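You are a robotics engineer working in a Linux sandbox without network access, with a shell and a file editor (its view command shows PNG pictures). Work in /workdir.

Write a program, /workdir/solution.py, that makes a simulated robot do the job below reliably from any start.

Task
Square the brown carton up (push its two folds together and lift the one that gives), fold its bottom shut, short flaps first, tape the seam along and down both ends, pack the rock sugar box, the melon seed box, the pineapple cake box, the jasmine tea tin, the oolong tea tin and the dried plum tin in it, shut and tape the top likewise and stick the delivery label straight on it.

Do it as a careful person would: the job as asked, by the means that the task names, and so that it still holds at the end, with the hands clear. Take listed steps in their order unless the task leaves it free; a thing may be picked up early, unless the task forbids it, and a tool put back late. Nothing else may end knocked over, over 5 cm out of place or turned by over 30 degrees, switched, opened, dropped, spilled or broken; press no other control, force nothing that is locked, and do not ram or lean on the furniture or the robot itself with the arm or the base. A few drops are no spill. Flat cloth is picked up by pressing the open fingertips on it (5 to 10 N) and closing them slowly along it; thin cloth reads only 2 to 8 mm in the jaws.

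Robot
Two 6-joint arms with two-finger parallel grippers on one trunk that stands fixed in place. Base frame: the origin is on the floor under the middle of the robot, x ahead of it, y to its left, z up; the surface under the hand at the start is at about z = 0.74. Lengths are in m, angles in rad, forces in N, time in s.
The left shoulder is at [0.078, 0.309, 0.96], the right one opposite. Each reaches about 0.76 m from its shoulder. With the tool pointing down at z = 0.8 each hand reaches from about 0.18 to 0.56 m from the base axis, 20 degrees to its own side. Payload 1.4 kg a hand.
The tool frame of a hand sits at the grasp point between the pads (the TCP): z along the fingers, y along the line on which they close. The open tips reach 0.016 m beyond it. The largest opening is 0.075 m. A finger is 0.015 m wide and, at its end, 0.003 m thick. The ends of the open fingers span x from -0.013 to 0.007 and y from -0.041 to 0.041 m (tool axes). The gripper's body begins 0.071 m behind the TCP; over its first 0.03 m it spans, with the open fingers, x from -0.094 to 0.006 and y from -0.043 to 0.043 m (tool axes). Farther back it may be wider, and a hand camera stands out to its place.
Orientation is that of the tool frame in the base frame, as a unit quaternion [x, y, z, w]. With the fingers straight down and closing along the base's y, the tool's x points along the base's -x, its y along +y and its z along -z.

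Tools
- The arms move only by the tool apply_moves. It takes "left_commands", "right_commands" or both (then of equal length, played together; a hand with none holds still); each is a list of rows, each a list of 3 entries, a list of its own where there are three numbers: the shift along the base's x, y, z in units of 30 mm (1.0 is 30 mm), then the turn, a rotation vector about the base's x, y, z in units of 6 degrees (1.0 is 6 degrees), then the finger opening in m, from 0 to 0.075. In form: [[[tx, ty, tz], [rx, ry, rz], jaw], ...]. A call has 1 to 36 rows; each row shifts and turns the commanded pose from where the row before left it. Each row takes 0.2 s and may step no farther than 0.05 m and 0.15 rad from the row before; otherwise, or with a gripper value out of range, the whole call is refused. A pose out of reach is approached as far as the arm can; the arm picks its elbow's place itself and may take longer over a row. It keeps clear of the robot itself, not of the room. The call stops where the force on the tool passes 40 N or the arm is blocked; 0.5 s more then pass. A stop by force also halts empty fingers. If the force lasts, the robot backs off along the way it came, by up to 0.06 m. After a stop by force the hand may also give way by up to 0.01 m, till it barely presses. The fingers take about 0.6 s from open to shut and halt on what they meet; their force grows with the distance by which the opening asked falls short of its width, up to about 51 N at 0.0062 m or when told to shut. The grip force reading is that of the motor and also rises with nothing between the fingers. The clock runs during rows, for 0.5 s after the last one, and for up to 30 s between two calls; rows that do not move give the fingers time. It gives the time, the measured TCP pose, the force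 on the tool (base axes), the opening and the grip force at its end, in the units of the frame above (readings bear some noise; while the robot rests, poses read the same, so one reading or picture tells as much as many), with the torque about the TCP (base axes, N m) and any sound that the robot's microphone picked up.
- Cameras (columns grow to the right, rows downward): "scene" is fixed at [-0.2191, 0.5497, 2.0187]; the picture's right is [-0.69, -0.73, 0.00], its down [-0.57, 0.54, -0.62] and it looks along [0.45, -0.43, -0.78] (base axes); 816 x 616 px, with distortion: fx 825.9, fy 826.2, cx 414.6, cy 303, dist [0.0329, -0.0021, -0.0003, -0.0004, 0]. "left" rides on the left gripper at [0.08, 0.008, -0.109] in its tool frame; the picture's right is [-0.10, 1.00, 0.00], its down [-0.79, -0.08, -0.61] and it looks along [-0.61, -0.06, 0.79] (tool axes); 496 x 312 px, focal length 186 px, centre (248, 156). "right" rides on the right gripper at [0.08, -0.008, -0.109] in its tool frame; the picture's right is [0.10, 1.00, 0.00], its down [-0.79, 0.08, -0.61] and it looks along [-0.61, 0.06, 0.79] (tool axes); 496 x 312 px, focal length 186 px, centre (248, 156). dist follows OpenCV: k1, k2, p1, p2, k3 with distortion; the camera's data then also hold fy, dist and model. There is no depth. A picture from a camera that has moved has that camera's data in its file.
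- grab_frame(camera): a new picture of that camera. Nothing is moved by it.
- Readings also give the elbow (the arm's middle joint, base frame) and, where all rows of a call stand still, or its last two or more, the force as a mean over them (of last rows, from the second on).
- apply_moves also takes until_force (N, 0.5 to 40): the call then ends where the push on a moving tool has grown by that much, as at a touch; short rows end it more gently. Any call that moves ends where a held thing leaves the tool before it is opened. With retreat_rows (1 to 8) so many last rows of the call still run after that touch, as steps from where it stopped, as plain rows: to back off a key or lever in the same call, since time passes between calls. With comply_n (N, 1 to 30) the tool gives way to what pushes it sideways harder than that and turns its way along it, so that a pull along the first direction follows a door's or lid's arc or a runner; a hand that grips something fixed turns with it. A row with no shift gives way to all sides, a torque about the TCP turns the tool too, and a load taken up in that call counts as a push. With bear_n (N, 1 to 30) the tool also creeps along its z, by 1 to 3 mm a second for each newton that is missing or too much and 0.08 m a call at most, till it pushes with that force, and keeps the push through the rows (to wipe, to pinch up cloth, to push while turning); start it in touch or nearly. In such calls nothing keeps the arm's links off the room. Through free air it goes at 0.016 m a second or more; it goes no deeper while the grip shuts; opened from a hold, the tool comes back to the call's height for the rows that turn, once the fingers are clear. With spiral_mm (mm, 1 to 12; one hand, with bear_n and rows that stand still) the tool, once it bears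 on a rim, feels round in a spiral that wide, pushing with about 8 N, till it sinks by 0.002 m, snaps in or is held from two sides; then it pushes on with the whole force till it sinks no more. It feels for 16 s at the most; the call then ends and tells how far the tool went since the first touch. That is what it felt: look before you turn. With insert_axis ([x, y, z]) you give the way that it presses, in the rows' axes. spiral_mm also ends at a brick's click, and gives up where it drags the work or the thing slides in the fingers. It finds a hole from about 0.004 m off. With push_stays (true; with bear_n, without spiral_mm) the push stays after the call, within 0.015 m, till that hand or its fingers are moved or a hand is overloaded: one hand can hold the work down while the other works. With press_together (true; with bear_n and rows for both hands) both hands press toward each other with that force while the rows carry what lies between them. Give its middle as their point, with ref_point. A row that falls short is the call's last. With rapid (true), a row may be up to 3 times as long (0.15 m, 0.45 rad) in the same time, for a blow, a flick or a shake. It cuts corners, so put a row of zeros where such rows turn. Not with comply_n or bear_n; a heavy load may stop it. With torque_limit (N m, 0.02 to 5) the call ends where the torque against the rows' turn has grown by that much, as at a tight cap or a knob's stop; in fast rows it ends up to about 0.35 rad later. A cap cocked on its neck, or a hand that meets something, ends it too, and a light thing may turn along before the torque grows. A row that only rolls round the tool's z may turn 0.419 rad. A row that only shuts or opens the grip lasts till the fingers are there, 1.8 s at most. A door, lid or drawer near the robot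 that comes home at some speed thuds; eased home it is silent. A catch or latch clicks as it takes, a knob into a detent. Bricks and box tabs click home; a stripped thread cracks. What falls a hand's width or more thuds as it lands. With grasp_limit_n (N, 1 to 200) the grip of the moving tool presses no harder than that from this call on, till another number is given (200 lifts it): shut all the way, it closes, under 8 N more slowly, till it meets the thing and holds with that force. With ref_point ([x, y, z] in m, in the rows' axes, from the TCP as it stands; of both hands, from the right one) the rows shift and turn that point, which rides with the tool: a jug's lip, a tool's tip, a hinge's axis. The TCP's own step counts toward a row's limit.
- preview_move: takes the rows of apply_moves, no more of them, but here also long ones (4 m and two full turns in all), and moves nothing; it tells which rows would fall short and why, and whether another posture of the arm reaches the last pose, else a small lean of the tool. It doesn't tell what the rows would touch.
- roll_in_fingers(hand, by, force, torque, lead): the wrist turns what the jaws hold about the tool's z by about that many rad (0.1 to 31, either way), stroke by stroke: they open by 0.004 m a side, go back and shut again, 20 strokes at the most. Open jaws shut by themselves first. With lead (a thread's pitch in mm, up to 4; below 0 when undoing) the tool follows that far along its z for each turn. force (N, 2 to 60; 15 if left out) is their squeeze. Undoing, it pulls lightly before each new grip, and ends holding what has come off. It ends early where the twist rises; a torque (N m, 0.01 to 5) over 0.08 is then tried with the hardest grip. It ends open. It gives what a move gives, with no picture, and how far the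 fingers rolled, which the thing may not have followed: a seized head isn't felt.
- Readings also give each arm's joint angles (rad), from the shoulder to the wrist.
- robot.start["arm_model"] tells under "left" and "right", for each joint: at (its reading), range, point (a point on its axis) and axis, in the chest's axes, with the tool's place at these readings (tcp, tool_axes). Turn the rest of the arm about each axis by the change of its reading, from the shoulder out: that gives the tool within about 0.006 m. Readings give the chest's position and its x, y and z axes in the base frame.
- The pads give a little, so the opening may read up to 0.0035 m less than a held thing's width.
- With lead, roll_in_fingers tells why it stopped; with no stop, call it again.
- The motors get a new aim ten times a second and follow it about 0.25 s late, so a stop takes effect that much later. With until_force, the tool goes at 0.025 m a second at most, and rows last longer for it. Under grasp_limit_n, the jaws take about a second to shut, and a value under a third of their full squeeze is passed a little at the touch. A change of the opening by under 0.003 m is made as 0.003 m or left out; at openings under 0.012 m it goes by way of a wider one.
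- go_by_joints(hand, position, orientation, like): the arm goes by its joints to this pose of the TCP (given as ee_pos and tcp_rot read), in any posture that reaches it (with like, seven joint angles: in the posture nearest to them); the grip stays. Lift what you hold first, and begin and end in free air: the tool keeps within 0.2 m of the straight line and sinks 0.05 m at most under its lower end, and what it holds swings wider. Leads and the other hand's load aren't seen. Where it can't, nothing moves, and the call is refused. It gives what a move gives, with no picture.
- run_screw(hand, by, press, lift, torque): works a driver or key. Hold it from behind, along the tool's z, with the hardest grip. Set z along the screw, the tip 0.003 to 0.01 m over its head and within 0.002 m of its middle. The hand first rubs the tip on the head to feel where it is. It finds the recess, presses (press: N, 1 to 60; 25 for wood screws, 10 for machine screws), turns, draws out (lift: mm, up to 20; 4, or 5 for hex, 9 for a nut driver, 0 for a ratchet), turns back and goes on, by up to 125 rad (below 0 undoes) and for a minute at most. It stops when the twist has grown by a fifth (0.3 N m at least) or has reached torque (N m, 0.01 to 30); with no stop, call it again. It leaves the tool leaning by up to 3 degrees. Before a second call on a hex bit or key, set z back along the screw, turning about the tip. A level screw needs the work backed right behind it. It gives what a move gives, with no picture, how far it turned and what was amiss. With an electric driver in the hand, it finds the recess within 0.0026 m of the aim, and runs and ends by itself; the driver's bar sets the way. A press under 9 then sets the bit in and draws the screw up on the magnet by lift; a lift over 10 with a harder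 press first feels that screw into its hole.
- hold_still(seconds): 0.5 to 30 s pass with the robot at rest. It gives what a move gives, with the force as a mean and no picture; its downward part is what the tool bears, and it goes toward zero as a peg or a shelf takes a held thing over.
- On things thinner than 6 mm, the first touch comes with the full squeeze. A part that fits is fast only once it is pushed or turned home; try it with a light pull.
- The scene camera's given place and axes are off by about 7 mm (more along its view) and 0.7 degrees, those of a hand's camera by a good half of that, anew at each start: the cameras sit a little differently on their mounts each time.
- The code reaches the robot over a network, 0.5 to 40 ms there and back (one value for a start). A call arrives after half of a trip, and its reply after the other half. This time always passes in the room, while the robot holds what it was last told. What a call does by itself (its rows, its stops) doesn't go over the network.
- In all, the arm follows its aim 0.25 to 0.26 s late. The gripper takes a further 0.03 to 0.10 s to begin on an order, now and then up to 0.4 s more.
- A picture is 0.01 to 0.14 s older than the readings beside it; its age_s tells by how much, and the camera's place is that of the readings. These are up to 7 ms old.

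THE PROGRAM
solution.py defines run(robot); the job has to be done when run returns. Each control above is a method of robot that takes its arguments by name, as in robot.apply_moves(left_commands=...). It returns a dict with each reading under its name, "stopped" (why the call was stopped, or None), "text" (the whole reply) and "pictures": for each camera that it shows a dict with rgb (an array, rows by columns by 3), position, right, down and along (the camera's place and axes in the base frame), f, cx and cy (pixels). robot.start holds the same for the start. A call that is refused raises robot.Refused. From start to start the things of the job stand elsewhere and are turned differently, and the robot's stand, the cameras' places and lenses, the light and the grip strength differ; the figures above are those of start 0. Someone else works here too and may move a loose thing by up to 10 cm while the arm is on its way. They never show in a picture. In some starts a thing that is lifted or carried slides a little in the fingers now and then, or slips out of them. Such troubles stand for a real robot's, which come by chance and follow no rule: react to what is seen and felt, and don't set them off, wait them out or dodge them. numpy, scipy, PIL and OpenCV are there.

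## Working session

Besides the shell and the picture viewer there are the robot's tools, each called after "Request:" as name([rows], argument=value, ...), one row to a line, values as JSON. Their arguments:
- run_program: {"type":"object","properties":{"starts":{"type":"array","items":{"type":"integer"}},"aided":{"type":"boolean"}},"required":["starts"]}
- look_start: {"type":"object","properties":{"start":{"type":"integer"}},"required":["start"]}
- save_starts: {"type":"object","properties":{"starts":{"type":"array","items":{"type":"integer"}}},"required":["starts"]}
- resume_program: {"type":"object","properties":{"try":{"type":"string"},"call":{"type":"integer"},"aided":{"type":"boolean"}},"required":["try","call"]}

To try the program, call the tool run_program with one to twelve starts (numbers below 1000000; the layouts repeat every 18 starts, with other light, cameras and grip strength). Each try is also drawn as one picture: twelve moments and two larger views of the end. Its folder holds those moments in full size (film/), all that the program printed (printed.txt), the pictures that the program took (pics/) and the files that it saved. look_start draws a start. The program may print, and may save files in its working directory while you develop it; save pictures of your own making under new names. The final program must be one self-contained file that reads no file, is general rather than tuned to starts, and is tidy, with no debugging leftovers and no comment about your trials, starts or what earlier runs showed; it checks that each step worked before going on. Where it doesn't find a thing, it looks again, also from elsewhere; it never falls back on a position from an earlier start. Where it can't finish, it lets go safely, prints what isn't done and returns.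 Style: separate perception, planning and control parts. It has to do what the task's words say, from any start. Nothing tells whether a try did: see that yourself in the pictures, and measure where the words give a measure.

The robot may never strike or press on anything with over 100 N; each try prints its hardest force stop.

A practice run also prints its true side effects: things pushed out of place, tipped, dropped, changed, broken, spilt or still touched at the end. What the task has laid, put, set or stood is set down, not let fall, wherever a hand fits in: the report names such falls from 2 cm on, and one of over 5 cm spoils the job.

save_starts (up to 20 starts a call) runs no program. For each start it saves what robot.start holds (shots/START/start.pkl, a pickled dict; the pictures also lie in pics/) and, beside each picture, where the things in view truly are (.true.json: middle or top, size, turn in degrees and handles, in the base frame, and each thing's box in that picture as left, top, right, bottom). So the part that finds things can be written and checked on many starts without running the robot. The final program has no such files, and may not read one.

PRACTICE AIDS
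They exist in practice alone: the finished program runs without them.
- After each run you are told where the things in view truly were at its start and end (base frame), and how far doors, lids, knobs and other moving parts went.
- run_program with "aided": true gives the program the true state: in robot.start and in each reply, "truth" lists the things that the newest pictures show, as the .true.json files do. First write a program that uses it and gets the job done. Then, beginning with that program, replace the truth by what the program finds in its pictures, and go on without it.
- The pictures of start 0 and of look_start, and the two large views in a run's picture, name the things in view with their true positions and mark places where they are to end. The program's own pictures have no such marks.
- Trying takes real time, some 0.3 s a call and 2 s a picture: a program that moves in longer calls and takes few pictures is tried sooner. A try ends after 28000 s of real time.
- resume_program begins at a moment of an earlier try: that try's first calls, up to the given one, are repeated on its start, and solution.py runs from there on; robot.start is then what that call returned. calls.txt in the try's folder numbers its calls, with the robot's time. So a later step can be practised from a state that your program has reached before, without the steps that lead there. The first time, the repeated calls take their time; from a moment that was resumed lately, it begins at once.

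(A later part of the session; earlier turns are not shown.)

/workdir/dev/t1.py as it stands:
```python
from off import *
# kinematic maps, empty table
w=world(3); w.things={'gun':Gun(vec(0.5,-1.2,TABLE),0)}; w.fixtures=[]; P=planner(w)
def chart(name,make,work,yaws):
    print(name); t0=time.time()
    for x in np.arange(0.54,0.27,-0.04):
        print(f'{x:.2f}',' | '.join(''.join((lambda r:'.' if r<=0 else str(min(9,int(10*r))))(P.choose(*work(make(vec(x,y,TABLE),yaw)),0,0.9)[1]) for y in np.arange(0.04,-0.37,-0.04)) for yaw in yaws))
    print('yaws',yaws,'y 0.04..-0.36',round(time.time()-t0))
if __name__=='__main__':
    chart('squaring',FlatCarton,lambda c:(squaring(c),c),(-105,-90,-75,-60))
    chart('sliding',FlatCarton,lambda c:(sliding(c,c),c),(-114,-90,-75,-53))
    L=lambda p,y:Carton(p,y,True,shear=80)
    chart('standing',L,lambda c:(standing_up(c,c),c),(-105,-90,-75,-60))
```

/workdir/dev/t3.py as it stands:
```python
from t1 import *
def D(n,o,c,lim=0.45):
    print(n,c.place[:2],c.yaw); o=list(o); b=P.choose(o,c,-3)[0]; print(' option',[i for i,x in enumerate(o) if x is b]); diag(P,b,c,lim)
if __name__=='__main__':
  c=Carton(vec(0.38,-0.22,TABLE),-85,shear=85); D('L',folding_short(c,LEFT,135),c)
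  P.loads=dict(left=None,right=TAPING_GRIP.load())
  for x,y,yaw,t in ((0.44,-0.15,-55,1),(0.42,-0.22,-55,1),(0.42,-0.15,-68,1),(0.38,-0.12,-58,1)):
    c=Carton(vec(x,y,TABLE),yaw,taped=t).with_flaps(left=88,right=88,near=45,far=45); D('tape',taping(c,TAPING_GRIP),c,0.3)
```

```bash
cd /workdir; cat src/h_work.py src/i_setup.py
```

```text
# ======================================================================================
# The job: looking and getting about
# ======================================================================================

NAMES = ['carton', 'gun', 'feeder'] + [good.name for good in GOODS]
BEFORE_LOOKING = [standing_block(vec(0.5, -0.1), (0.9, 1.6, 0.09)), standing_block(vec(0.9, -0.3), (0.5, 1.2, 0.33)),
                  standing_block(vec(0.6, -0.9), (0.9, 0.5, 0.17))]


class Workplace:
    """The robot with what it knows of the things around it."""

    def __init__(self, robot):
        self.arms = Arms(robot)
        self.eyes = Eyes(self.arms)
        self.things, self.packed = {}, []
        self.shapes = []        # how the carton may stand if the last manoeuvre was cut short
        self.table, self.fixtures, self.gun_home = None, BEFORE_LOOKING, None
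        scene = View.of(robot.start['pictures'][SCENE])
        self.scene_camera = scene.position
        self.parked = {hand: parking_posture(self.arms.arm[hand], scene, self.fixtures) for hand in SIDE}

    @property
    def carton(self):
        return self.things['carton']

    def others(self, *names):
        return [thing for name, thing in self.things.items() if name not in names]

    def space(self, hand, *without, extra=(), alone=False):
        """What a hand has to keep clear of, leaving out the named things."""
        return Space(self.arms.arm[hand], blocks_of([*self.others(*without), *extra]) + self.fixtures,
                     None if alone else self.arms.balls(OTHER[hand]), self.arms.load[hand])

    def travel_to(self, hand, q, jaw, *without):
        self.arms.by_joints(hand, plan_travel(self.space(hand, *without), self.arms.joints(hand), q, jaw), jaw)

    def travel(self, hand, waypoint, *without):
        self.travel_to(hand, self.arms.arm[hand].joints(waypoint.p, waypoint.R)[0], waypoint.jaw, *without)

    def park(self, *hands):
        for hand in hands or SIDE:
            if norm(self.arms.joints(hand) - self.parked[hand]) > 0.15:
                self.travel_to(hand, self.parked[hand], self.arms.command[hand][2])

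    def planner(self, name='carton', *without):
        """A planner for work on the named thing that begins with the arms parked."""
        return Planner(self.arms.arm, self.parked, self.arms.load,
                       blocks_of(self.others(name, *without)) + self.fixtures, self.table)

    def perform(self, legs, name='carton'):
        """Go through the legs of a manoeuvre, checking after each that the hands did as planned."""
        arms = self.arms
        for leg in legs:
            if leg.speed:
                arms.follow(leg.speed, leg.rows, **leg.chains)
            for hand, (*_, waypoint) in leg.chains.items():
                if not leg.speed:
                    self.travel(hand, waypoint)
                if leg.exact:
                    arms.settle(hand, waypoint)
                if norm(arms.pose(hand)[0] - waypoint.p) > leg.slack:
                    raise Trouble(f'the {hand} hand is not where it should be')
                if leg.width and not leg.width[0] < arms.width(hand) < leg.width[1]:
                    raise Slipped(f'the {hand} hand does not hold what it should')
            if leg.sound and not arms.heard(leg.sound):
                raise Trouble('the tape does not come off the roll')
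            if leg.hold:
                arms.wait(leg.hold)
            if leg.after:
                self.things[name] = leg.after

    def manoeuvre(self, options, what, name='carton'):
        legs, _ = self.planner(name).choose(options, self.things[name])
        if legs is None:
            raise Trouble(f'no way to {what}')
        if name == 'carton':
            self.shapes = [self.carton] + [leg.after for leg in legs if leg.after]
        self.perform(legs, name)

    def inspect(self, *guesses):
        """See how the carton stands: as believed or as one of the guesses. Both hands must be free."""
        carton, others, views = self.things['carton'], self.others('carton'), []
        target = carton.hull().middle
        for hand in (RIGHT, LEFT):
            self.park(OTHER[hand])
            q = watching(self.space(hand), target, self.scene_camera, self.arms.joints(hand))
            self.travel_to(hand, self.parked[hand] if q is None else q, OPEN)
            views += [self.eyes.look(hand), self.eyes.look(SCENE)]
            found = find_carton([carton, *guesses], views, others)
            if found is not None:
                self.things['carton'], self.shapes = found, []
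                self.park(hand)
                return found
        raise Trouble('the carton is not to be seen as it should be')

    def shoot_from(self, hand, q):
        self.travel_to(hand, q, OPEN)
        return self.eyes.shoot(hand)

    def find(self, name, hand, from_here=False):
        """Find a thing anew with a free hand's camera and the scene camera, and failing that from elsewhere."""
        thing, others, views = self.things[name], self.others(name), []
        target = thing.place + 0.03 * Z
        first = None if from_here else watching(self.space(hand), target, self.scene_camera, self.arms.joints(hand))
        for turn_of_looking in range(4):
            if turn_of_looking:
                self.park(hand)
                hand = OTHER[hand] if self.arms.load[OTHER[hand]] is None else hand
                views.append(self.eyes.look(SCENE))
                first = next(reversed(varied_viewpoints(self.space(hand), [target] * turn_of_looking)), None)
            if first is not None:
                self.travel_to(hand, first, OPEN)
            views += [self.eyes.look(hand)] + [self.eyes.look(SCENE) for _ in range(not turn_of_looking)]
            found = find_again(thing, views, others)
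            if found is not None:
                self.things[name] = found
                return found
        raise Trouble(f'the {name} is not to be seen')

    def views_of(self, spots, facing=Z):
        """Views of spots on a face, one after the other: the scene camera's, then those of the free hands."""
        self.park()
        yield self.eyes.look(SCENE)
        options = facing_viewpoints({hand: self.space(hand) for hand in SIDE}, spots, facing, self.others())
        for hand, q in options[:1] + options[len(options) // 3:][:1]:
            self.travel_to(hand, q, OPEN)
            view = self.eyes.look(hand)
            self.park(hand)
            yield view

    def is_there(self, good):
        """Whether the top of a good, or the label, shows its colour where it is believed to be."""
        spots = good.top_spots()
        shares = (colour_share(view, spots, good.colour, self.others()) for view in self.views_of(spots))
        return any(share is not None and share > 0.25 for share in shares)

    def refresh(self):
        """Notice, in a picture of the whole table, which things have been moved."""
        view = self.eyes.look(SCENE)
        for name, thing in list(self.things.items()):
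            outline = Outline(view, thing.solids() + hiding(self.others(name)), 3)
            if name != 'carton' and len(outline.pixels) > 10 and outline.share() < SURE:
                self.things[name] = find_again(thing, [view], self.others(name)) or thing

    def draw_back(self, hand):
        """Stop pushing, and draw the hand with what it holds back from whatever it is at."""
        arms = self.arms
        arms.relax(hand)
        space, here = self.space(hand), arms.here(hand)
        if space.clearance(arms.joints(hand), arms.width(hand)) < 0.02:
            ways = [[here.shifted(t * way) for t in (0.3, 0.6, 1)] for up in (0.07, 0.12, 0.2, 0.03)
                    for way in (up * Z, up * Z - 0.04 * here.R[:, 2], -up * here.R[:, 2])]
            arms.go(hand, *max(ways, key=lambda way: sum(min(0.3, merit(space, [w], True)) for w in way)), speed=0.06)

    def back_off(self, hand):
        """Let go, and draw the hand back."""
        arms = self.arms
        arms.load[hand] = None
        arms.relax(hand)
        if arms.command[hand][2] == 0 and arms.width(hand) > 0.001:
            arms.grip(hand, min(OPEN, arms.width(hand) + 0.012))
        self.draw_back(hand)

    def attempt(self, step, *arguments, tries=4):
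        """Do a step; after trouble, draw back, look again and go on from what is seen."""
        for left in reversed(range(tries)):
            try:
                if left < tries - 1:
                    self.recover()
                return step(*arguments)
            except Trouble as trouble:
                if not left:
                    raise
                print(f'Trying again: {trouble}.')

    def recover(self):
        for hand in SIDE:
            self.back_off(hand)
        self.park()
        if self.things:
            self.refresh()
            self.inspect(*self.shapes)

    def survey(self):
        """Find all the things, and learn how the arms and cameras truly stand."""
        self.park()
        shots = [self.eyes.shoot(SCENE)]
        known = find_on_table([shots[0].view], {})
        if 'carton' not in known:
            raise Trouble('the carton is not to be seen')
        carton = known['carton'].place
        goods = np.mean([known[g.name].place for g in GOODS if g.name in known] + [carton + vec(0.05, 0.33, 0)], axis=0)
        gun = known['gun'].place if 'gun' in known else carton + vec(0.04, -0.33, 0)
        feeder = known['feeder'].place if 'feeder' in known else carton + vec(0.22, 0.1, 0)
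        between = (goods + carton) / 2
        targets = {LEFT: [goods, between, goods - 0.1 * X, (goods + feeder) / 2, between, goods + 0.1 * X, between],
                   RIGHT: [gun, (gun + carton) / 2, gun, between, (feeder + carton) / 2, between, goods]}
        for hand in SIDE:
            shots += [self.shoot_from(hand, q) for q in varied_viewpoints(self.space(hand), targets[hand])]
            self.park(hand)
        for _ in range(2):
            calibration, known, agreed = calibrate(shots, known)
            views = [calibration.view(shot) for shot in shots]
            known = find_on_table(views, confirmed(known, views))
        if min(agreed[hand] for hand in SIDE) < 4:
            raise Trouble('the cameras do not agree with each other')
        missing = [name for name in NAMES if name not in known]
        if missing:
            raise Trouble('not to be seen: ' + ', '.join(missing))
        self.eyes.adopt(calibration)
        self.things, self.table = known, TableMap(views, known.values())
        self.fixtures, self.gun_home = self.table.blocks(), known['gun']


# ======================================================================================
# The job: setting the carton up, shutting and taping it
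# ======================================================================================

MIDDLE = vec(0.39, -0.14, TABLE)        # where both hands work well on the carton
FOLDED = {LEFT: 72, RIGHT: 45, FAR: 33, NEAR: 33}   # a flap that rests at this angle is folded well enough


class Setting(Workplace):
    """The steps that are done to the carton. Each goes on from what is seen, so that it can be tried again."""

    def move_to(self, station):
        """Slide the carton to a station, if it isn't there; once more where it ends too far off."""
        for near, straight in ((0.008, 2.5), (0.02, 6)):
            if norm(station.place - self.carton.place) > near or abs(station.yaw - self.carton.yaw) > straight:
                for goal in self.planner().route(self.carton, station):
                    self.manoeuvre(shifting(self.carton, moved_to(self.carton, goal)), 'move the carton')
                    self.inspect()

    def square_up(self):
        if self.carton.lying and self.carton.shear < 68:
            self.move_to(self.planner().station(self.carton, MIDDLE - 0.02 * Y, -96, 20, lambda c: [(squaring(c), c)], 0.4))
            self.manoeuvre(squaring(self.carton), 'square the carton up')
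            if self.inspect(*self.shapes).shear < 68:
                raise Trouble('the carton is not square yet')

    def roll(self):
        self.move_to(self.planner().station(self.carton, MIDDLE, -88, 20, lambda c: [(rolling(c), c)], 0.35))
        before = self.carton
        self.manoeuvre(rolling(before), 'roll the carton')
        if self.inspect(before).lying == before.lying:
            raise Trouble('the carton has not rolled')

    def stand_up(self):
        if self.carton.lying:
            self.square_up()
            self.roll()

    def turn_over(self):
        while self.carton.lying or not self.carton.taped:
            self.roll()

    def fold_short_flaps(self):
        """Goods under the right flap keep it from being bent in as far as the left one."""
        farthest = {RIGHT: 92 if self.packed else 135, LEFT: 135}
        due = [side for side in farthest if self.carton.flaps[side] < FOLDED[side]]
        if due:
            self.move_to(self.planner().station(self.carton, MIDDLE + 0.03 * Y, -88, 25, lambda c: [
                (folding_short(c, side, farthest[side]), c) for side in due], 0.35))
        for side in due:
            self.manoeuvre(folding_short(self.carton, side, farthest[side]), f'fold the {side} flap')
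            if self.inspect().flaps[side] < FOLDED[side]:
                raise Trouble(f'the {side} flap has sprung back')

    def taping_station(self):
        planner = self.planner('carton', 'gun')
        planner.loads = {LEFT: None, RIGHT: TAPING_GRIP.load()}
        ready = self.carton.with_flaps(left=88, right=88, near=45, far=45)
        return planner.station(ready, vec(0.44, -0.14, TABLE), -46, 18, lambda c: [(taping(c, TAPING_GRIP), c)], 0.45)

    def fold_long_flaps(self):
        goal = self.taping_station()
        for side in (FAR, NEAR):
            if self.carton.flaps[side] < FOLDED[side]:
                self.move_to(self.planner().station(moved_to(self.carton, goal), goal.place, goal.yaw, 30,
                                                    lambda c: [(folding_long(c, side), c)], 0.3))
                self.manoeuvre(folding_long(self.carton, side), f'fold the {side} flap')
                if self.inspect().flaps[side] < FOLDED[side]:
                    raise Trouble(f'the {side} flap has sprung back')

    def slide_gun(self, goal):
        self.manoeuvre(nudging_gun(self.things['gun'], goal), 'turn the tape gun', 'gun')
        self.park(RIGHT)
        self.find('gun', RIGHT)

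    def take_gun(self):
        """Take the gun up for taping; returns how it lay."""
        arms = self.arms
        staging = gun_staging(self.planner('gun'), self.find('gun', RIGHT))
        if staging is not self.things['gun']:
            self.slide_gun(staging)
        self.manoeuvre(taking_gun(self.things['gun']), 'take the tape gun', 'gun')
        grasp, arms.load[RIGHT] = arms.here(RIGHT), TAPING_GRIP.load()
        self.perform([move(RIGHT, grasp.shifted(0.01 * Z), grasp.shifted(0.06 * Z), rows=4, width=HANDLE_WIDTH)])
        return self.things.pop('gun')

    def put_gun_down(self, gun):
        arms, down = self.arms, TAPING_GRIP.waypoint(*gun.pose())
        self.park(LEFT)
        self.perform([reach(RIGHT, down.shifted(0.06 * Z)), move(RIGHT, down.shifted(0.012 * Z), rows=4, exact=True),
                      move(RIGHT, down.shifted(0.002 * Z), rows=4)])
        arms.load[RIGHT], self.things['gun'] = None, gun
        self.perform([move(RIGHT, down, rows=4), release(RIGHT, replace(down, jaw=0.05)),
                      move(RIGHT, down.shifted(0.085 * Z, jaw=0.05))])

    def is_taped(self):
        """Whether tape shows all along the seam and down both ends."""
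        for spots, facing in self.carton.tape_spots():
            covered = np.zeros(len(spots), bool)
            for view in self.views_of(spots, facing):
                covered |= tape_shown(view, self.carton, spots, facing)
                if covered.all():
                    break
            if covered.mean() < 0.8:
                return False
        return True

    def tape(self):
        if self.carton.is_shut() and self.is_taped():
            return
        self.fold_long_flaps()
        self.move_to(self.taping_station())
        gun = self.take_gun()
        try:
            self.arms.heard('snap')
            self.manoeuvre(taping(self.carton, TAPING_GRIP), 'tape the seam')
            if not self.arms.heard('snap'):
                raise Trouble('the tape is not cut')
        except Trouble:
            self.draw_back(RIGHT)
            self.back_off(LEFT)
            raise
        finally:
            self.put_gun_down(gun)
        if not self.inspect(self.carton.with_flaps(near=55, far=55)).is_shut() or not self.is_taped():
            raise Trouble('the seam is not taped')

    def put_gun_home(self):
        gun, home = self.find('gun', RIGHT), self.gun_home
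        if norm(gun.place - home.place) > 0.025 or abs(wrap(gun.yaw - home.yaw)) > 18:
            self.slide_gun(home)
```

```bash
cd /workdir; cat src/f0_plan.py src/f1_carton.py src/f2_flaps.py
```

```text
# ======================================================================================
# Planning: manoeuvres and where to do them
# ======================================================================================

@dataclass
class Leg:
    """A part of a manoeuvre: waypoints by hand, for one hand or for both in step."""
    chains: dict
    speed: float = 0.08     # 0 for any free way to the waypoint
    rows: int = 1           # at least so many to each waypoint
    exact: bool = False     # what friction leaves of the error is taken out at its end
    hold: float = 0.0       # seconds to stay at its end
    width: tuple = None     # the opening has to end between these
    slack: float = 0.04     # the hands have to end this near to their waypoints
    sound: str = None       # what has to be heard during it
    after: object = None    # how the thing that is worked on stands at its end
    swept: tuple = ()       # blocks that have to be clear of the other things
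    comfort: float = 1.0    # it is rated no higher than this


def reach(hand, waypoint):
    return Leg({hand: [waypoint]}, 0)


def move(hand, *waypoints, **details):
    return Leg({hand: list(waypoints)}, **details)


def both(*pairs, **details):
    return Leg({hand: [pair[hand] for pair in pairs] for hand in SIDE}, **details)


def pinch_card(hand, waypoint):
    return move(hand, replace(waypoint, jaw=0), rows=4, width=(0.0005, 0.007))


def release(hand, waypoint, **details):
    return move(hand, waypoint, rows=3, **details)


class Planner:
    """Rates manoeuvres with a thing, given the arms, their postures and loads, and the other things."""

    def __init__(self, arms, postures, loads, blocks, table):
        self.arms, self.loads, self.blocks, self.table = arms, loads, blocks, table
        self.resting = {hand: arms[hand].balls(postures[hand], OPEN, loads[hand]) for hand in SIDE}
        self.rim = np.vstack([block.rim() for block in blocks + ROBOT_BODY])
        self.rim = self.rim[(self.rim[:, 2] > TABLE - 0.01) & (self.rim[:, 0] < 0.85)]

    def room_for(self, *blocks):
        return min(block.distance(self.rim).min() for block in blocks)

    def footing(self, carton):
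        """How safely the carton stands there: on the table and clear of the other things."""
        hull = carton.hull()
        stands_on = carton.place + (hull.corners() - hull.middle) * (0.5 if carton.lying else 1.0)
        return min(self.room_for(hull), self.table.room_at(stands_on).min()) / 0.025

    def rate(self, legs, thing, floor=0.0):
        """How comfortable a manoeuvre is, in joint room and clearance; the rating stops once it is under floor."""
        worst = min([leg.comfort for leg in legs] + [self.room_for(*leg.swept) / 0.02 for leg in legs if leg.swept])
        for leg in legs:
            for hand, chain in leg.chains.items():
                for waypoint in chain:
                    if worst < floor:
                        return worst
                    worst = min(worst, self.arms[hand].aims(waypoint, self.loads[hand])[1] / 0.3)
        balls, commanded, work = dict(self.resting), dict(self.resting), blocks_of([thing])
        for leg in legs:
            later = work if leg.after is None else blocks_of([leg.after])
            spaces = {hand: Space(self.arms[hand], self.blocks + work * (leg.speed == 0), None, self.loads[hand],
                                  work if later is work else ()) for hand in leg.chains}
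            for waypoints in zip(*leg.chains.values()):
                for (hand, space), w in zip(spaces.items(), waypoints):
                    if worst < floor:
                        return worst
                    q = space.arm.joints(w.p, w.R)[0]
                    space.others, balls[hand] = balls[OTHER[hand]], space.arm.balls(q, w.jaw, space.load)
                    worst = min(worst, space.clearance(q, w.jaw, leg.speed == 0) / 0.02)
                    commanded[hand] = balls[hand]
                    if norm(w.force) > 4:
                        commanded[hand] = space.arm.balls(space.arm.aims(w, space.load)[0], w.jaw)
                        worst = min(worst, allowed(commanded[hand], commanded[OTHER[hand]]) / 0.012)
            work = later
        return worst

    def choose(self, options, thing, floor=0.0, enough=0.6):
        """The first way that is comfortable enough or else the best, and its rating; None if none is above floor."""
        best = None
        for legs in options:
            rating = self.rate(legs, thing, floor)
            if rating > floor:
                best, floor = legs, rating
                if rating >= enough:
                    break
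        return best, floor

    def station(self, carton, place, yaw, leeway, work, enough=0.5):
        """Where the carton should stand for some work: where it is, or else as near to a place and yaw as is comfortable.

        work(carton) gives each manoeuvre that is to be done there as its options and the carton at its start.
        """
        stations = [replace(carton, place=vec(x, y, TABLE), yaw=yaw + spin) for x in np.arange(0.24, 0.58, 0.015)
                    for y in np.arange(-0.36, 0.06, 0.015) for spin in np.arange(-leeway, leeway + 1, leeway / 4)]
        stations.sort(key=lambda c: norm(c.place - place) + 0.003 * abs(c.yaw - yaw))
        best, floor = None, 0.0
        for station in [carton] + stations:
            rating = self.footing(station)
            for options, start in work(station) if rating > floor + 0.05 else ():
                legs, found = self.choose(options, start, floor + 0.05, min(rating, enough))
                rating = min(rating, found if legs else -1)
                if legs is None:
                    break
            if rating > floor + 0.05:
                best, floor = station, rating + 0.1 * (station is carton)
                if floor >= enough:
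                    break
        if best is None:
            raise Trouble('there is no room to work on the carton')
        return best

    def route(self, carton, goal):
        """The places to slide the carton to, one after the other, so as to bring it to a goal."""
        def rating(a, b, floor):
            return self.choose(shifting(a, moved_to(a, b)), a, floor, 0.25)[1]

        best, floor = [goal], rating(carton, goal, 0.0)
        stops = [replace(carton, place=(carton.place + goal.place) / 2 + vec(x, y, 0), yaw=carton.yaw + t * (goal.yaw - carton.yaw))
                 for x in np.arange(-0.09, 0.04, 0.03) for y in np.arange(-0.09, 0.07, 0.03) for t in (0.5, 0.2, 0.8)]
        for stop in sorted(stops, key=lambda c: norm(c.place - carton.place) + norm(c.place - goal.place)):
            if floor < 0.2 and self.footing(stop) > floor + 0.05:
                found = rating(carton, stop, floor)
                found = min(found, rating(stop, goal, floor)) if found > floor else floor
                if found > floor:
                    best, floor = [stop, goal], found
        return best


# ======================================================================================
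# Planning: opening the carton and moving it about
# ======================================================================================

# The angle of the right wall, and the pushes on its fold, inward and down, that take it there.
SQUEEZE = [(0, 15, 0), (2, 25, 0.5), (5, 27, 1.5), (10, 26, 2.7), (15, 24, 4), (20, 19, 5), (30, 14, 5), (42, 11, 6),
           (54, 8, 6.5), (66, 6.5, 8), (78, 5, 9), (90, 3, 12), (100, 1.2, 12)]
OVERBEND = [(110, 0, 10), (122, 0, 8), (130, 0, 7), (137, 0, 7)]
GIVES = 20                                  # the push at which the flat carton opens
CAUGHT = 20                                 # from this angle on the open fingers can catch the right fold


def between(a, b, step=0.03):
    """A thing on its way from one place to another, the ends included."""
    spin = wrap(b.yaw - a.yaw)
    count = 2 + int(max(norm(b.place - a.place) / step, abs(spin) / 10))
    return [replace(a, place=a.place + (b.place - a.place) * t, yaw=a.yaw + spin * t) for t in np.linspace(0, 1, count)]


def moved_to(thing, goal):
    return replace(thing, place=goal.place, yaw=goal.yaw)


def riding(waypoint, a, b):
    """A waypoint that goes along with a thing from one place to another."""
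    return waypoint.turned(turn(Z, b.yaw - a.yaw), a.place).shifted(b.place - a.place)


def inward(hand, yaw, lean, slant):
    """Tool frame with the fingers down, leaning toward the other hand along yaw and slanting away from the robot."""
    return aim(yaw + 90, 90 - slant) @ turn(X, SIDE[hand] * lean)


def outward(hand, point, pitch):
    """Tool frame with the fingers pointing straight away from the arm's base."""
    return aim(azimuth(point - arm_base(hand)), pitch)


def sliding(flat, goal):
    """Ways to slide the flat carton to a goal, with a fingertip bearing on each half."""
    for (out, near), *pitches in itertools.product(((0.15, 0), (0.11, 0), (0.165, 0.09)), *[(72, GRIPPING_PITCH)] * 2):
        def at(c, bear=0.0, up=0.0, drag=0.0):
            pair = {}
            for hand, spot, pitch in zip(SIDE, (vec(-out, -near, 0), (out - near / 2) * X), pitches):
                point, first, last = (f.place + turn(Z, f.yaw) @ spot for f in (c, flat, goal))
                pair[hand] = replace(pressing(point + (flat.size[2] + up) * Z, outward(hand, point, pitch), 0),
                                     force=drag * (last - first) / max(0.02, norm(last - first)) - bear * Z)
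            return pair

        yield [*(reach(hand, at(flat, up=0.07)[hand]) for hand in SIDE),
               both(at(flat, up=0.01)), both(at(flat, 5), rows=3),
               both(*(at(c, 5, drag=3.2) for c in between(flat, goal)), speed=0.05, rows=2, after=goal),
               both(at(goal), at(goal, up=0.07), rows=3)]


def astride(foot, along, R, angle, push=0.0, bear=0.0):
    """The open hand astride the right fold: one fingertip bears on the top wall, the other pushes from outside."""
    wall, jaw = 2 * HALF_WIDTH, 0.065
    top = BOARD + wall * sin(angle)
    up = top - jaw * R[2, 1]
    out = max(wall * cos(angle) - (top - up) * (R[:, 2] @ along) / R[2, 2], up * cos(angle) / sin(angle))
    outer = foot + (out + BOARD / 2) * along + up * Z
    return replace(pressing(outer + jaw / 2 * R[:, 1], R, 0, jaw), force=-push * along - bear * Z,
                   point=at_height(outer + jaw * R[:, 1], outer[2]))


def squaring(carton):
    """Ways to push the two folds together, lift the right one and bend the creases well past square.

    The left fingertip is planted beside the left fold. The shut right hand starts the right fold on its way;
    then it catches it between its open fingers, to bear it over. The carton may stand open at the start.
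    """
    flat, shear = carton.flattened(), carton.shear
    along, ahead = heading(flat.yaw), heading(flat.yaw + 90)
    swept = (standing_block(flat.place - 0.02 * along, (0.41, flat.size[1], 0.16), flat.yaw),
             standing_block(flat.fold(LEFT) - 0.055 * along, (0.11, flat.size[1], 0.11), flat.yaw, TABLE + 0.05))
    for offset, slant in itertools.product((0, -0.03, 0.03), (20, 32)):
        foot = flat.fold(RIGHT) - 0.149 * along + offset * ahead

        def stopping(angle, push=0.0):
            R = inward(LEFT, flat.yaw, np.interp(angle, [30, 90], [32, 42]), slant - 10)
            return replace(pressing(flat.fold(LEFT) - 0.008 * along + offset * ahead, R, 0),
                           force=0.85 * push * along - (3 + push / 3) * (push > 0) * Z)

        def lifting(angle, push=0.0, bear=0.0):
            R = inward(RIGHT, flat.yaw, -np.interp(angle, [20, 90], [0, 15]), slant + angle / 18)
            tip = foot + (0.15 * cos(angle) + np.interp(angle, [20, 90], [0.003, 0.008])) * along
            return fingertip(tip + (0.15 * sin(angle) + np.interp(angle, [0, 10], [0.007, -0.004])) * Z, R,
                             -push * along - bear * Z)

        def bending(angle, *forces):
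            return astride(foot, along, inward(RIGHT, flat.yaw, 22, slant - 5), angle, *forces)

        def squeezing(right, first, last, after):
            stages = [(first, 3, 2 * (first > 0))] + [stage for stage in SQUEEZE if first <= stage[0] <= last]
            return both(*({LEFT: stopping(*stage[:2]), RIGHT: right(*stage)} for stage in stages), rows=4, after=after)

        caught = max(CAUGHT, shear - 8)
        catching = bending(caught).shifted(0.008 * along)
        beside = {LEFT: stopping(shear).shifted(0.008 * Z), RIGHT: catching.shifted(0.05 * Z)}
        starting = []
        if shear < CAUGHT:
            starting = [replace(squeezing(lifting, shear, 78, flat.opened(78)), hold=1,
                                comfort=(STALL - Arm(RIGHT).lead(lifting(0, GIVES))) / 0.05),
                        both(*({LEFT: stopping(angle, 3), RIGHT: lifting(angle).shifted(gap * along)}
                               for angle, gap in ((60, 0), (42, 0.005), (30, 0.025))), rows=2, after=flat.opened(30)),
                        move(RIGHT, lifting(30).shifted(0.025 * along + 0.06 * Z), beside[RIGHT].shifted(0.02 * Z))]
            beside[RIGHT] = lifting(shear).shifted((0.012 + shear / 4000) * along)
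        yield [*(reach(hand, beside[hand].shifted(0.07 * Z)) for hand in SIDE), both(beside, exact=True, swept=swept),
               *starting, move(RIGHT, catching, after=flat.opened(caught)), squeezing(bending, caught, 100, flat.opened(100)),
               move(LEFT, *(stopping(100).shifted(up * Z - out * along) for up, out in ((0.004, 0), (0.05, 0.035), (0.19, 0.06)))),
               move(RIGHT, *(bending(*stage) for stage in OVERBEND), rows=4, hold=12, after=flat.opened(135)),
               move(RIGHT, bending(125, 0, 4), bending(110, 0, 3), bending(100, 0, 2), bending(93),
                    bending(93).shifted(0.06 * Z + 0.03 * along), rows=3, after=flat.opened(90))]


def dragging(carton, goal):
    """Ways to pinch an upright long flap and slide the carton to a goal."""
    way = between(carton, goal)
    for pitch, along, side, flip, hand in itertools.product((85, 65, 45), (0, -0.06, 0.06), LONG_FLAPS, (0, 180), SIDE):
        if carton.flaps[side] < 20:
            grasp = on_flap(carton, side, Waypoint(carton.hinge(side)[0] + (FLAP - 0.015) * Z + along * carton.along,
                                                   aim(carton.yaw + flip, pitch), 0.04))
            end = riding(grasp, carton, goal)
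            yield [reach(hand, grasp.shifted(0.07 * Z)), move(hand, grasp), pinch_card(hand, grasp),
                   move(hand, *(replace(riding(grasp, carton, c), jaw=0, force=0.5 * Z) for c in way), speed=0.06,
                        after=goal, swept=[c.hull() for c in way[1:]]),
                   release(hand, end), move(hand, end.shifted(0.07 * Z))]


def squeezed(point, yaw, lean, slant, push, gap=0.0, lift=0.0, skew=NONE):
    """Both hands with their fingertips at the carton's ends, level with a point in its middle but for a skew."""
    return {hand: fingertip(point - SIDE[hand] * ((HALF_LENGTH + 0.005 + gap) * heading(yaw) + skew),
                            inward(hand, yaw, lean, slant), SIDE[hand] * push * heading(yaw) + lift * Z) for hand in SIDE}


def shoving(carton, goal):
    """Ways to slide the carton to a goal between the fingertips of both hands."""
    way, height = between(carton, goal), carton.middle()[2] - TABLE + 0.01
    push = 7 if carton.taped and not carton.lying else 4.5
    for lean, slant in itertools.product((35, 22), (20, 0, 40)):
        def at(c, share, gap=0.0, up=0.0):
            return squeezed(c.point(up=height + up), c.yaw, lean, slant, share * push, gap)

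        yield [*(reach(hand, at(carton, 0, 0.025, 0.05)[hand]) for hand in SIDE),
               both(at(carton, 0, 0.015), at(carton, 1), rows=3),
               both(*(at(c, 1) for c in way), at(goal, 1), rows=2, after=goal, swept=[c.hull() for c in way[1:]]),
               both(at(goal, 0, 0.02), at(goal, 0, 0.025, 0.05), rows=2)]


def shifting(carton, goal):
    """Ways to slide the carton to a goal, whatever its shape."""
    if isinstance(carton, FlatCarton):
        return sliding(carton, goal)
    return itertools.chain(() if carton.lying else dragging(carton, goal), shoving(carton, goal))


def rolling(carton):
    """Ways to take the carton between the fingertips at its centre of mass and roll it over its far edge.

    The hands lift it and turn it through most of the way in the air; the table takes it round the rest.
    """
    grip, hull = carton.balance() - 0.005 * carton.across, carton.hull()
    high, back = grip[2] - TABLE, ((hull.corners() - grip) @ carton.across).max()
    radius, start = math.hypot(back, high), azimuth((-back, high))
    after = replace(carton, lying=False) if carton.lying else replace(carton, lying=True, taped=True, flaps=UNFOLDED)
    bear = 2 if after.taped else 1.5    # the open flaps take less
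    for first, drift, lean in itertools.product((65, 55), (0, -0.02, -0.04), (42, 33)):
        def at(point, turned, push, gap=0.0, lift=0.0):
            """An untaped carton tends to fold up again; a skewed grip holds it square."""
            skew = (0 if after.taped else 0.007) * (cos(turned) * Z + sin(turned) * carton.across)
            return squeezed(point, carton.yaw, lean, max(5, first - turned), push, gap, lift, skew)

        def arc(turned):
            edge = at_height(grip, TABLE) + (drift - high) * carton.across
            return edge + radius * (cos(start - turned) * carton.across + sin(start - turned) * Z)

        def in_air(share):
            height = radius * max(sin(start - spin * share - ahead) for ahead in (-10, 5, 20)) + 0.01
            return at(at_height(grip + (arc(lands) - grip) * share, TABLE + height), spin * share, 9, lift=0.8)

        spin, lands, end = first - 5, first - 13, arc(90)
        after = replace(after, place=at_height(after.place + end - after.balance(), TABLE))
        over_edge = [at(arc(turned) - 0.003 * Z, max(spin, turned), 9, lift=-bear) for turned in (lands, (lands + 90) / 2, 90, 90)]
        upper = standing_block(grip + drift / 2 * carton.across, (0.23, 2 * radius, 0.2), carton.yaw, TABLE + 0.09)
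        yield [*(reach(hand, at(grip + 0.07 * Z, 15, 0, 0.035)[hand]) for hand in SIDE),
               both(at(grip, 0, 0, 0.012), exact=True),
               both(at(grip, 0, 3), at(grip, 0, 9), rows=3, slack=0.012),
               both(*map(in_air, np.linspace(0, 1, 6)), *over_edge, speed=0.06, rows=3, after=after,
                    swept=(upper, after.hull()), comfort=(spin - (start - 90) + 16) / 30),
               both(at(end, 90, 0), at(end, 90, 0, 0.015), rows=3),
               both(at(end + 0.07 * Z, first - 25, 0, 0.04))]


# ======================================================================================
# Planning: the flaps
# ======================================================================================

# A flap's angle, with the push on a short flap or the torque on a long one that takes it there.
SHORT_PUSH = [(0, 1), (10, 3), (20, 4), (30, 5), (45, 5), (60, 5), (75, 5), (92, 5), (110, 5), (125, 5), (135, 6)]
LONG_TWIST = [(0, 0), (10, 0.3), (20, 0.45), (35, 0.4), (50, 0.3), (65, 0.28), (75, 0.25)]


def on_flap(carton, side, waypoint, angle=None):
    """A waypoint that is given for an upright flap, turned with that flap."""
    hinge, way, _ = carton.hinge(side)
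    return waypoint.turned(turn(way, -(carton.flaps[side] if angle is None else angle)), hinge)


def bracing(carton, hand):
    """Ways to steady the carton by its near flap: the legs that take hold and those that let go."""
    for pitch, flip in itertools.product((50, 70, 35, 95), (0, 180)):
        along = SIDE[hand] * carton.along
        grasp = on_flap(carton, NEAR, Waypoint(carton.hinge(NEAR)[0] + 0.05 * Z - 0.06 * along,
                                               aim(azimuth(along), pitch, flip), 0.05))
        above = grasp.turned(turn(carton.along, 12), grasp.p).shifted(0.052 * Z - 0.02 * along)
        yield ([reach(hand, above), move(hand, grasp), pinch_card(hand, grasp),
                move(hand, replace(grasp, jaw=0, force=-3 * Z), rows=3)],
               [move(hand, replace(grasp, jaw=0), rows=2), release(hand, grasp), move(hand, above)])


def folding_short(carton, side, farthest):
    """Ways to push a short flap in with the hand on its side, near the wall that the other hand steadies."""
    square = replace(carton, shear=90)
    result = riding_wall(square, carton).with_flaps(**{side: 0.6 * farthest})
    for (take_hold, let_go), slant in itertools.product(bracing(carton, OTHER[side]), (20, 30, None)):
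        def pushing(angle, push, lean=None, radius=0.06):
            stance = riding_wall(replace(carton, shear=np.interp(angle, [0, 30], [carton.shear, 90])), carton)
            hinge, way, into = stance.hinge(side)
            out, onward = cos(angle) * Z + sin(angle) * into, cos(angle) * into - sin(angle) * Z
            aside = np.interp(angle, [30, 75], [0.04, 0]) if slant is None else np.interp(angle, [45, 75], [0.05, 0.026])
            tip = hinge + SIDE[side] * aside * way + radius * out - 0.005 * onward
            lean = np.interp(angle, [30, 60, 110], [30, 18, 4]) if lean is None else lean
            if slant is None:
                return fingertip(tip - 0.006 * onward, aim(azimuth(SIDE[side] * carton.along), 68 - 0.8 * lean), push * onward)
            return fingertip(tip, inward(side, carton.yaw, lean, slant - np.interp(angle, [40, 90], [0, 15])), push * onward)

        yield [*take_hold, reach(side, pushing(-30, 0, 30, 0.095)),
               move(side, pushing(-20, 0), after=result.with_flaps(**{side: farthest})),
               move(side, *(pushing(*stage) for stage in SHORT_PUSH if stage[0] <= farthest), rows=4, hold=7),
               move(side, *(pushing(angle, 0) for angle in (100, 70, 40) if angle < farthest),
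                    pushing(25, 0, 30, 0.1), rows=2, after=result),
               *let_go]


def riding_wall(carton, before):
    """The carton shifted so that its near wall is where it was before."""
    return replace(carton, place=carton.place + before.wall(NEAR)[0] - carton.wall(NEAR)[0])


def keeping_down(carton, side):
    """Ways for the right fingertip to keep a folded flap out of the way: the legs that press it, and the last."""
    hinge, _, into = carton.hinge(side)
    if side == RIGHT:
        spot, low, push, clear = hinge - 0.036 * carton.across, 95, 3, 0.075
        holds = ((0, 85), (180, 60), (0, 70), (180, 80))
    else:
        spot, low, push, clear = hinge + 0.085 * carton.along, 86, 7, 0.035
        holds = ((0, 75), (0, 62), (0, 52))
    first = min(carton.flaps[side], 75)
    for flip, pitch in holds:
        def down(angle, share, up=0.0):
            return pressing(spot + 0.052 * (cos(angle) * Z + sin(angle) * into) + (0.002 + up) * Z,
                            aim(carton.yaw + flip, pitch), share * push)

        yield ([reach(RIGHT, down(first, 0, clear)),
                move(RIGHT, down(first, 0, 0.012), down((first + low) / 2, 0.6), down(low, 1), rows=4,
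                     after=carton.with_flaps(**{side: 88}))],
               move(RIGHT, down(low - 10, 0), down(first, 0, clear), rows=3))


def folding_long(carton, side):
    """Ways to pinch a long flap at its left end and fold it, while the flap in its way is kept down."""
    kept = RIGHT if side == FAR else FAR
    hinge, way, _ = carton.hinge(side)
    for (press, leave), pitch in itertools.product(keeping_down(carton, kept), (20, 28, 36)):
        grasp = Waypoint(hinge - 0.089 * carton.along + 0.046 * Z, aim(carton.yaw, pitch), 0.04)

        def folded(angle, torque=0.0, push=6.0, jaw=0.0):
            return replace(on_flap(carton, side, grasp, angle), jaw=jaw, force=-push * Z, point=hinge, torque=-torque * way)

        def state(angle):
            return carton.with_flaps(**{side: angle, kept: 88})

        taken, loose = on_flap(carton, side, grasp), folded(45, 0, 0, 0.025)
        yield [reach(LEFT, taken.shifted(0.04 * Z - 0.065 * carton.along)),
               move(LEFT, taken.shifted(0.015 * Z - 0.05 * carton.along), taken), pinch_card(LEFT, taken), *press,
               move(LEFT, *(folded(*stage) for stage in LONG_TWIST if stage[0] >= min(carton.flaps[side] - 5, 75)),
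                    rows=4, hold=4, width=(0.0005, 0.008), slack=0.025, after=state(75)),
               move(LEFT, replace(loose, jaw=0), rows=6, after=state(45)), release(LEFT, loose),
               move(LEFT, loose.shifted(0.01 * Z - 0.06 * carton.along), loose.shifted(0.06 * Z - 0.07 * carton.along)),
               replace(leave, after=state(42).with_flaps(far=42 if side == FAR else 50))]
```

```bash
cd /workdir; cat dev/drv.py dev/ed.py dev/dry.py; grep -n "^def \|^class " dev/h.py dev/off.py dev/viz.py dev/t1.py dev/t3.py; ls runs/086_start23 runs/080_start23
```

```text
"""drive the job's steps with checkpoints"""
from h import *
from cal import errs
def tstate(w):
    t=w.arms.robot.T; c=t.get('brown carton')
    if not c: return ''
    g=lambda n:t.get('brown carton '+n,{}).get('now',-1)
    return f"{np.round(np.array(c['centre'])*1e3).astype(int)} y{c['yaw']:.0f} t{c['tilt']} sh{g('left wall'):.0f} "+' '.join(e[0].upper()+''.join(f" {g(s+' '+e+' flap'):.0f}" for s in('left','right','front','back')) for e in('bottom','top'))
def belief(c):
    return f"{np.round(c.wall(NEAR)[0]*1e3).astype(int) if isinstance(c,Carton) else np.round((c.place-0.075*heading(c.yaw))*1e3).astype(int)} y{c.yaw:.0f} sh{c.shear:.0f} "+(' '.join(f'{v:.0f}' for v in c.flaps.values()) if isinstance(c,Carton) else '')
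def instrument(w,verbose):
    perform,inspect=w.perform,w.inspect
    def p(legs,name='carton'):
        for i,leg in enumerate(legs):
            try: perform([leg],name)
            except Trouble: print('   at leg',i,'of',len(legs),tstate(w),*[((w.arms.pose(h)[0]-c[-1].p)*1e3).round() for h,c in leg.chains.items()],*[w.arms.width(h) for h in leg.chains]); raise
            if verbose and leg.speed and (verbose>1 or leg.after or leg.sound): print('  ',i,tstate(w),*[f"{h[0]} e{((w.arms.pose(h)[0]-c[-1].p)*1e3).round().astype(int)} F{w.arms.force(h).round().astype(int)}" for h,c in leg.chains.items()])
    def ins(*a,**k):
        c=inspect(*a,**k)
        if verbose: print('   saw',belief(c),'| true',tstate(w))
        return c
    w.perform,w.inspect=p,ins
def save(w,name):
    keep={k:w.__dict__.pop(k) for k in ('perform','inspect','recover')}
    import io,contextlib
    with contextlib.redirect_stdout(io.StringIO()): wsave(w,name)
    w.__dict__.update(keep)
ALL='survey square_up stand_up fold_short_flaps tape turn_over pack fold_short_flaps tape put_gun_home stick_label let_go'.split()
def where(e): return ' < '.join(f'{f.name}:{f.lineno}' for f in traceback.extract_tb(e.__traceback__)[:0:-1] if 'full' in f.filename and f.name not in ('attempt','_play','follow','_call'))
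def drive(robot,steps,start=None,verbose=1,tries=1,quiet=False):
    """steps: a list, or the index in ALL to go on from. Checkpoints are named by index then."""
    import contextlib
    if start and '{s}' in start: start=start.format(s=__import__('os').getcwd().split('start')[-1])
    w=wload(robot,start) if start else Job(Rec(robot)); watch(w); instrument(w,verbose)
    todo=[(str(i),s) for i,s in enumerate(ALL)][steps:] if isinstance(steps,int) else [((s if isinstance(s,str) else s.__name__).replace(' ','_'),s) for s in steps]
    log=open('log.txt','w',buffering=1) if quiet else sys.stdout; end='DONE'; again=[]
    recover=w.recover
    def rec():
        again.append(w.arms.robot.n); print('   recover at call',w.arms.robot.n,tstate(w)); recover()
    w.recover=rec
    with contextlib.redirect_stdout(log):
      try:
        for name,step in todo:
            t0=time.process_time()
            if isinstance(step,str): n,*a=step.split(); w.attempt(getattr(w,n),*a,tries=tries)
            else: step(w,w.arms)
            save(w,name)
            print(name,step if isinstance(step,str) else '','call',w.arms.robot.n,f'cpu {time.process_time()-t0:.0f}',errs(w.things,w.arms.robot.T) if step=='survey' else tstate(w))
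      except Trouble as e: end=f'TROUBLE in {name} {e} | {where(e)} call {w.arms.robot.n}'; save(w,'trouble')
      except Exception: end=''.join(traceback.format_exc().splitlines(True)[-4:])[-500:]+f' call {w.arms.robot.n}'; save(w,'trouble')
      finally: dump(w)
      if quiet: print(end)
    print(end,'recovered at',again)
def path(f): return f if '/' in f else '/workdir/src/'+f+('' if f.endswith('.py') else '.py')
def sub(f,a,b):
    f=path(f)
    s=open(f).read(); assert s.count(a)==1,(f,s.count(a),a[:60]); open(f,'w').write(s.replace(a,b))
def cut(f,a,z,b):
    """replace from the start of a up to the start of z (end of file if z is None)"""
    f=path(f)
    s=open(f).read(); assert s.count(a)==1,(f,s.count(a),a[:60]); i=s.index(a); j=len(s) if z is None else s.index(z,i+1); open(f,'w').write(s[:i]+b+s[j:])
"""run steps offline with perfect arms and eyes"""
from drv import *
def dry(w,log=None):
    a=w.arms; w.ratings=[]
    def put(h,q,jaw):
        p,M=ideal_pose(h,q); a.reply.update({h+'_ee_pos':p,h+'_tcp_rot':Rotation.from_matrix(M).as_quat(),h+'_joint angles':np.insert(q,2,0),h+'_width':jaw}); a.command[h]=(p,M,jaw)
    def follow(speed=0,rows=0,**chains):
        for h,c in chains.items():
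            for x in c: a._command_for(h,x)
            put(h,a.arm[h].joints(c[-1].p,c[-1].R)[0],c[-1].jaw)
    a.follow=follow; a.by_joints=lambda h,qs,jaw:put(h,qs[-1],jaw); a.settle=a.wait=lambda *x:None; a.heard=lambda s:True
    perform=w.perform
    w.perform=lambda legs,*n:perform([replace(l,width=None) for l in legs],*n); w.attempt=lambda f,*x,**k:f(*x)
    def take(c):
        w.ratings.append(c.hand[0]+' '+c.good.name.split()[0]+'>'*c.packs); a.load[c.hand]=held(c.good,c.taking[1]); a.go(c.hand,replace(c.taking[0],jaw=0)); return (0,1)
    w.take=take
    def inspect(*g,**k): w.park(); return w.things['carton']
    w.inspect=inspect; w.find=lambda n,*x,**k:w.things[n]; w.refresh=lambda:None
    w.is_taped=lambda:True; w.is_there=lambda g:g.name!='label'; w.see_label=lambda:label_on(w.carton,-1); w.eyes.look=lambda c:None; full.colour_share=lambda *a:0
    m=w.manoeuvre
    def man(options,what,name='carton'):
        options=list(options); c=w.things[name]; r=w.planner(name).choose(options,c)[1]; w.ratings.append(f'{what}@{c.place[0]:.2f},{c.place[1]:.2f},{c.yaw:.0f}={r:.1f}'.replace('the ','').replace('0.','.')); m(options,what,name)
    def grip(h,jaw,limit=None): put(h,a.joints(h),jaw); return jaw
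    a.grip=grip
    w.manoeuvre=man
    return w
ALL='square_up stand_up fold_short_flaps tape turn_over pack fold_short_flaps tape put_gun_home stick_label'.split()
def load(path):
    if not path.isdigit(): return oload(path)
    import off; w=off.world(int(path)); w.shapes=[]; w.gun_home=w.things['gun']; return w
def play(path,steps,quiet=False):
    w=dry(load(path)); t0=time.process_time()
    try:
        for s in steps or ALL: n,*x=s.split(); getattr(w,n)(*x)
    except Trouble as e: w.ratings.append(f'TROUBLE {e} in {s} '+' < '.join(f.name for f in traceback.extract_tb(e.__traceback__)[:1:-1] if 'full' in f.filename))
    low=lambda r:'TROUBLE' in r or '=' in r and float(r.split('=')[1])<0.25
    print(path,'; '.join(r for r in w.ratings if not quiet or low(r)),f'| n {len(w.ratings)} cpu {time.process_time()-t0:.0f}',flush=True); return w
def one(s): play(str(s),[],True)
if __name__=='__main__':
    if sys.argv[1]=='all':
        import multiprocessing; multiprocessing.Pool(2).map(one,[int(x) for x in sys.argv[2:]] or range(18),1)
    else: play(sys.argv[1],sys.argv[2:])
dev/h.py:7:class Rec:
dev/h.py:17:def state(a,names='FBF BBF LBF RBF LW'):
dev/h.py:24:def save(a,name,**v):
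dev/h.py:27:def load(robot,path):
dev/h.py:30:def space(a,hand,blocks=()): return Space(a.arm[hand],blocks,a.balls(OTHER[hand]),a.load[hand])
dev/h.py:31:def travel(a,hand,w,blocks=()):
dev/h.py:35:def park(a,hand,blocks=(),jaw=OPEN): travel(a,hand,Waypoint(*a.arm[hand].pose(PARKED),jaw),blocks)
dev/h.py:36:def grab(a,c): return a.picture(c)
dev/h.py:37:def things(a):
dev/h.py:39:def wsave(w,name,**v):
dev/h.py:42:def wload(robot,path,cls=None):
dev/h.py:46:def fake(things,cal=None,table=None,fixtures=None,q=None):
dev/h.py:54:def oload(path):
dev/h.py:56:def why(space,w,fingers=True):
dev/h.py:61:def watch(w):
dev/h.py:68:def dump(w): pickle.dump(w.eyes.seen,open('views.pkl','wb'))
dev/h.py:69:def views(run):
dev/h.py:71:def session(robot,path,body):
dev/h.py:76:def diag(P,legs,carton,lim=0.5):
dev/off.py:4:def make(s):
dev/off.py:15:def world(s):
dev/off.py:19:def planner(w,*without):
dev/off.py:21:def plot(w,extra=(),label=''):
dev/viz.py:2:def draw(view,solids,scale=2,flip=None,reach=3):
dev/viz.py:12:def sheet(ims,cols,name='a'):
dev/t1.py:4:def chart(name,make,work,yaws):
dev/t3.py:2:def D(n,o,c,lim=0.45):
runs/080_start23:
0.pkl
1.pkl
2.pkl
3.pkl
calls.txt
film
film.png
log.txt
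pics
printed.txt
solution.py
trouble.pkl
views.pkl

runs/086_start23:
calls.txt
exp.pkl
film
film.png
pics
pre.pkl
printed.txt
solution.py
views.pkl
```

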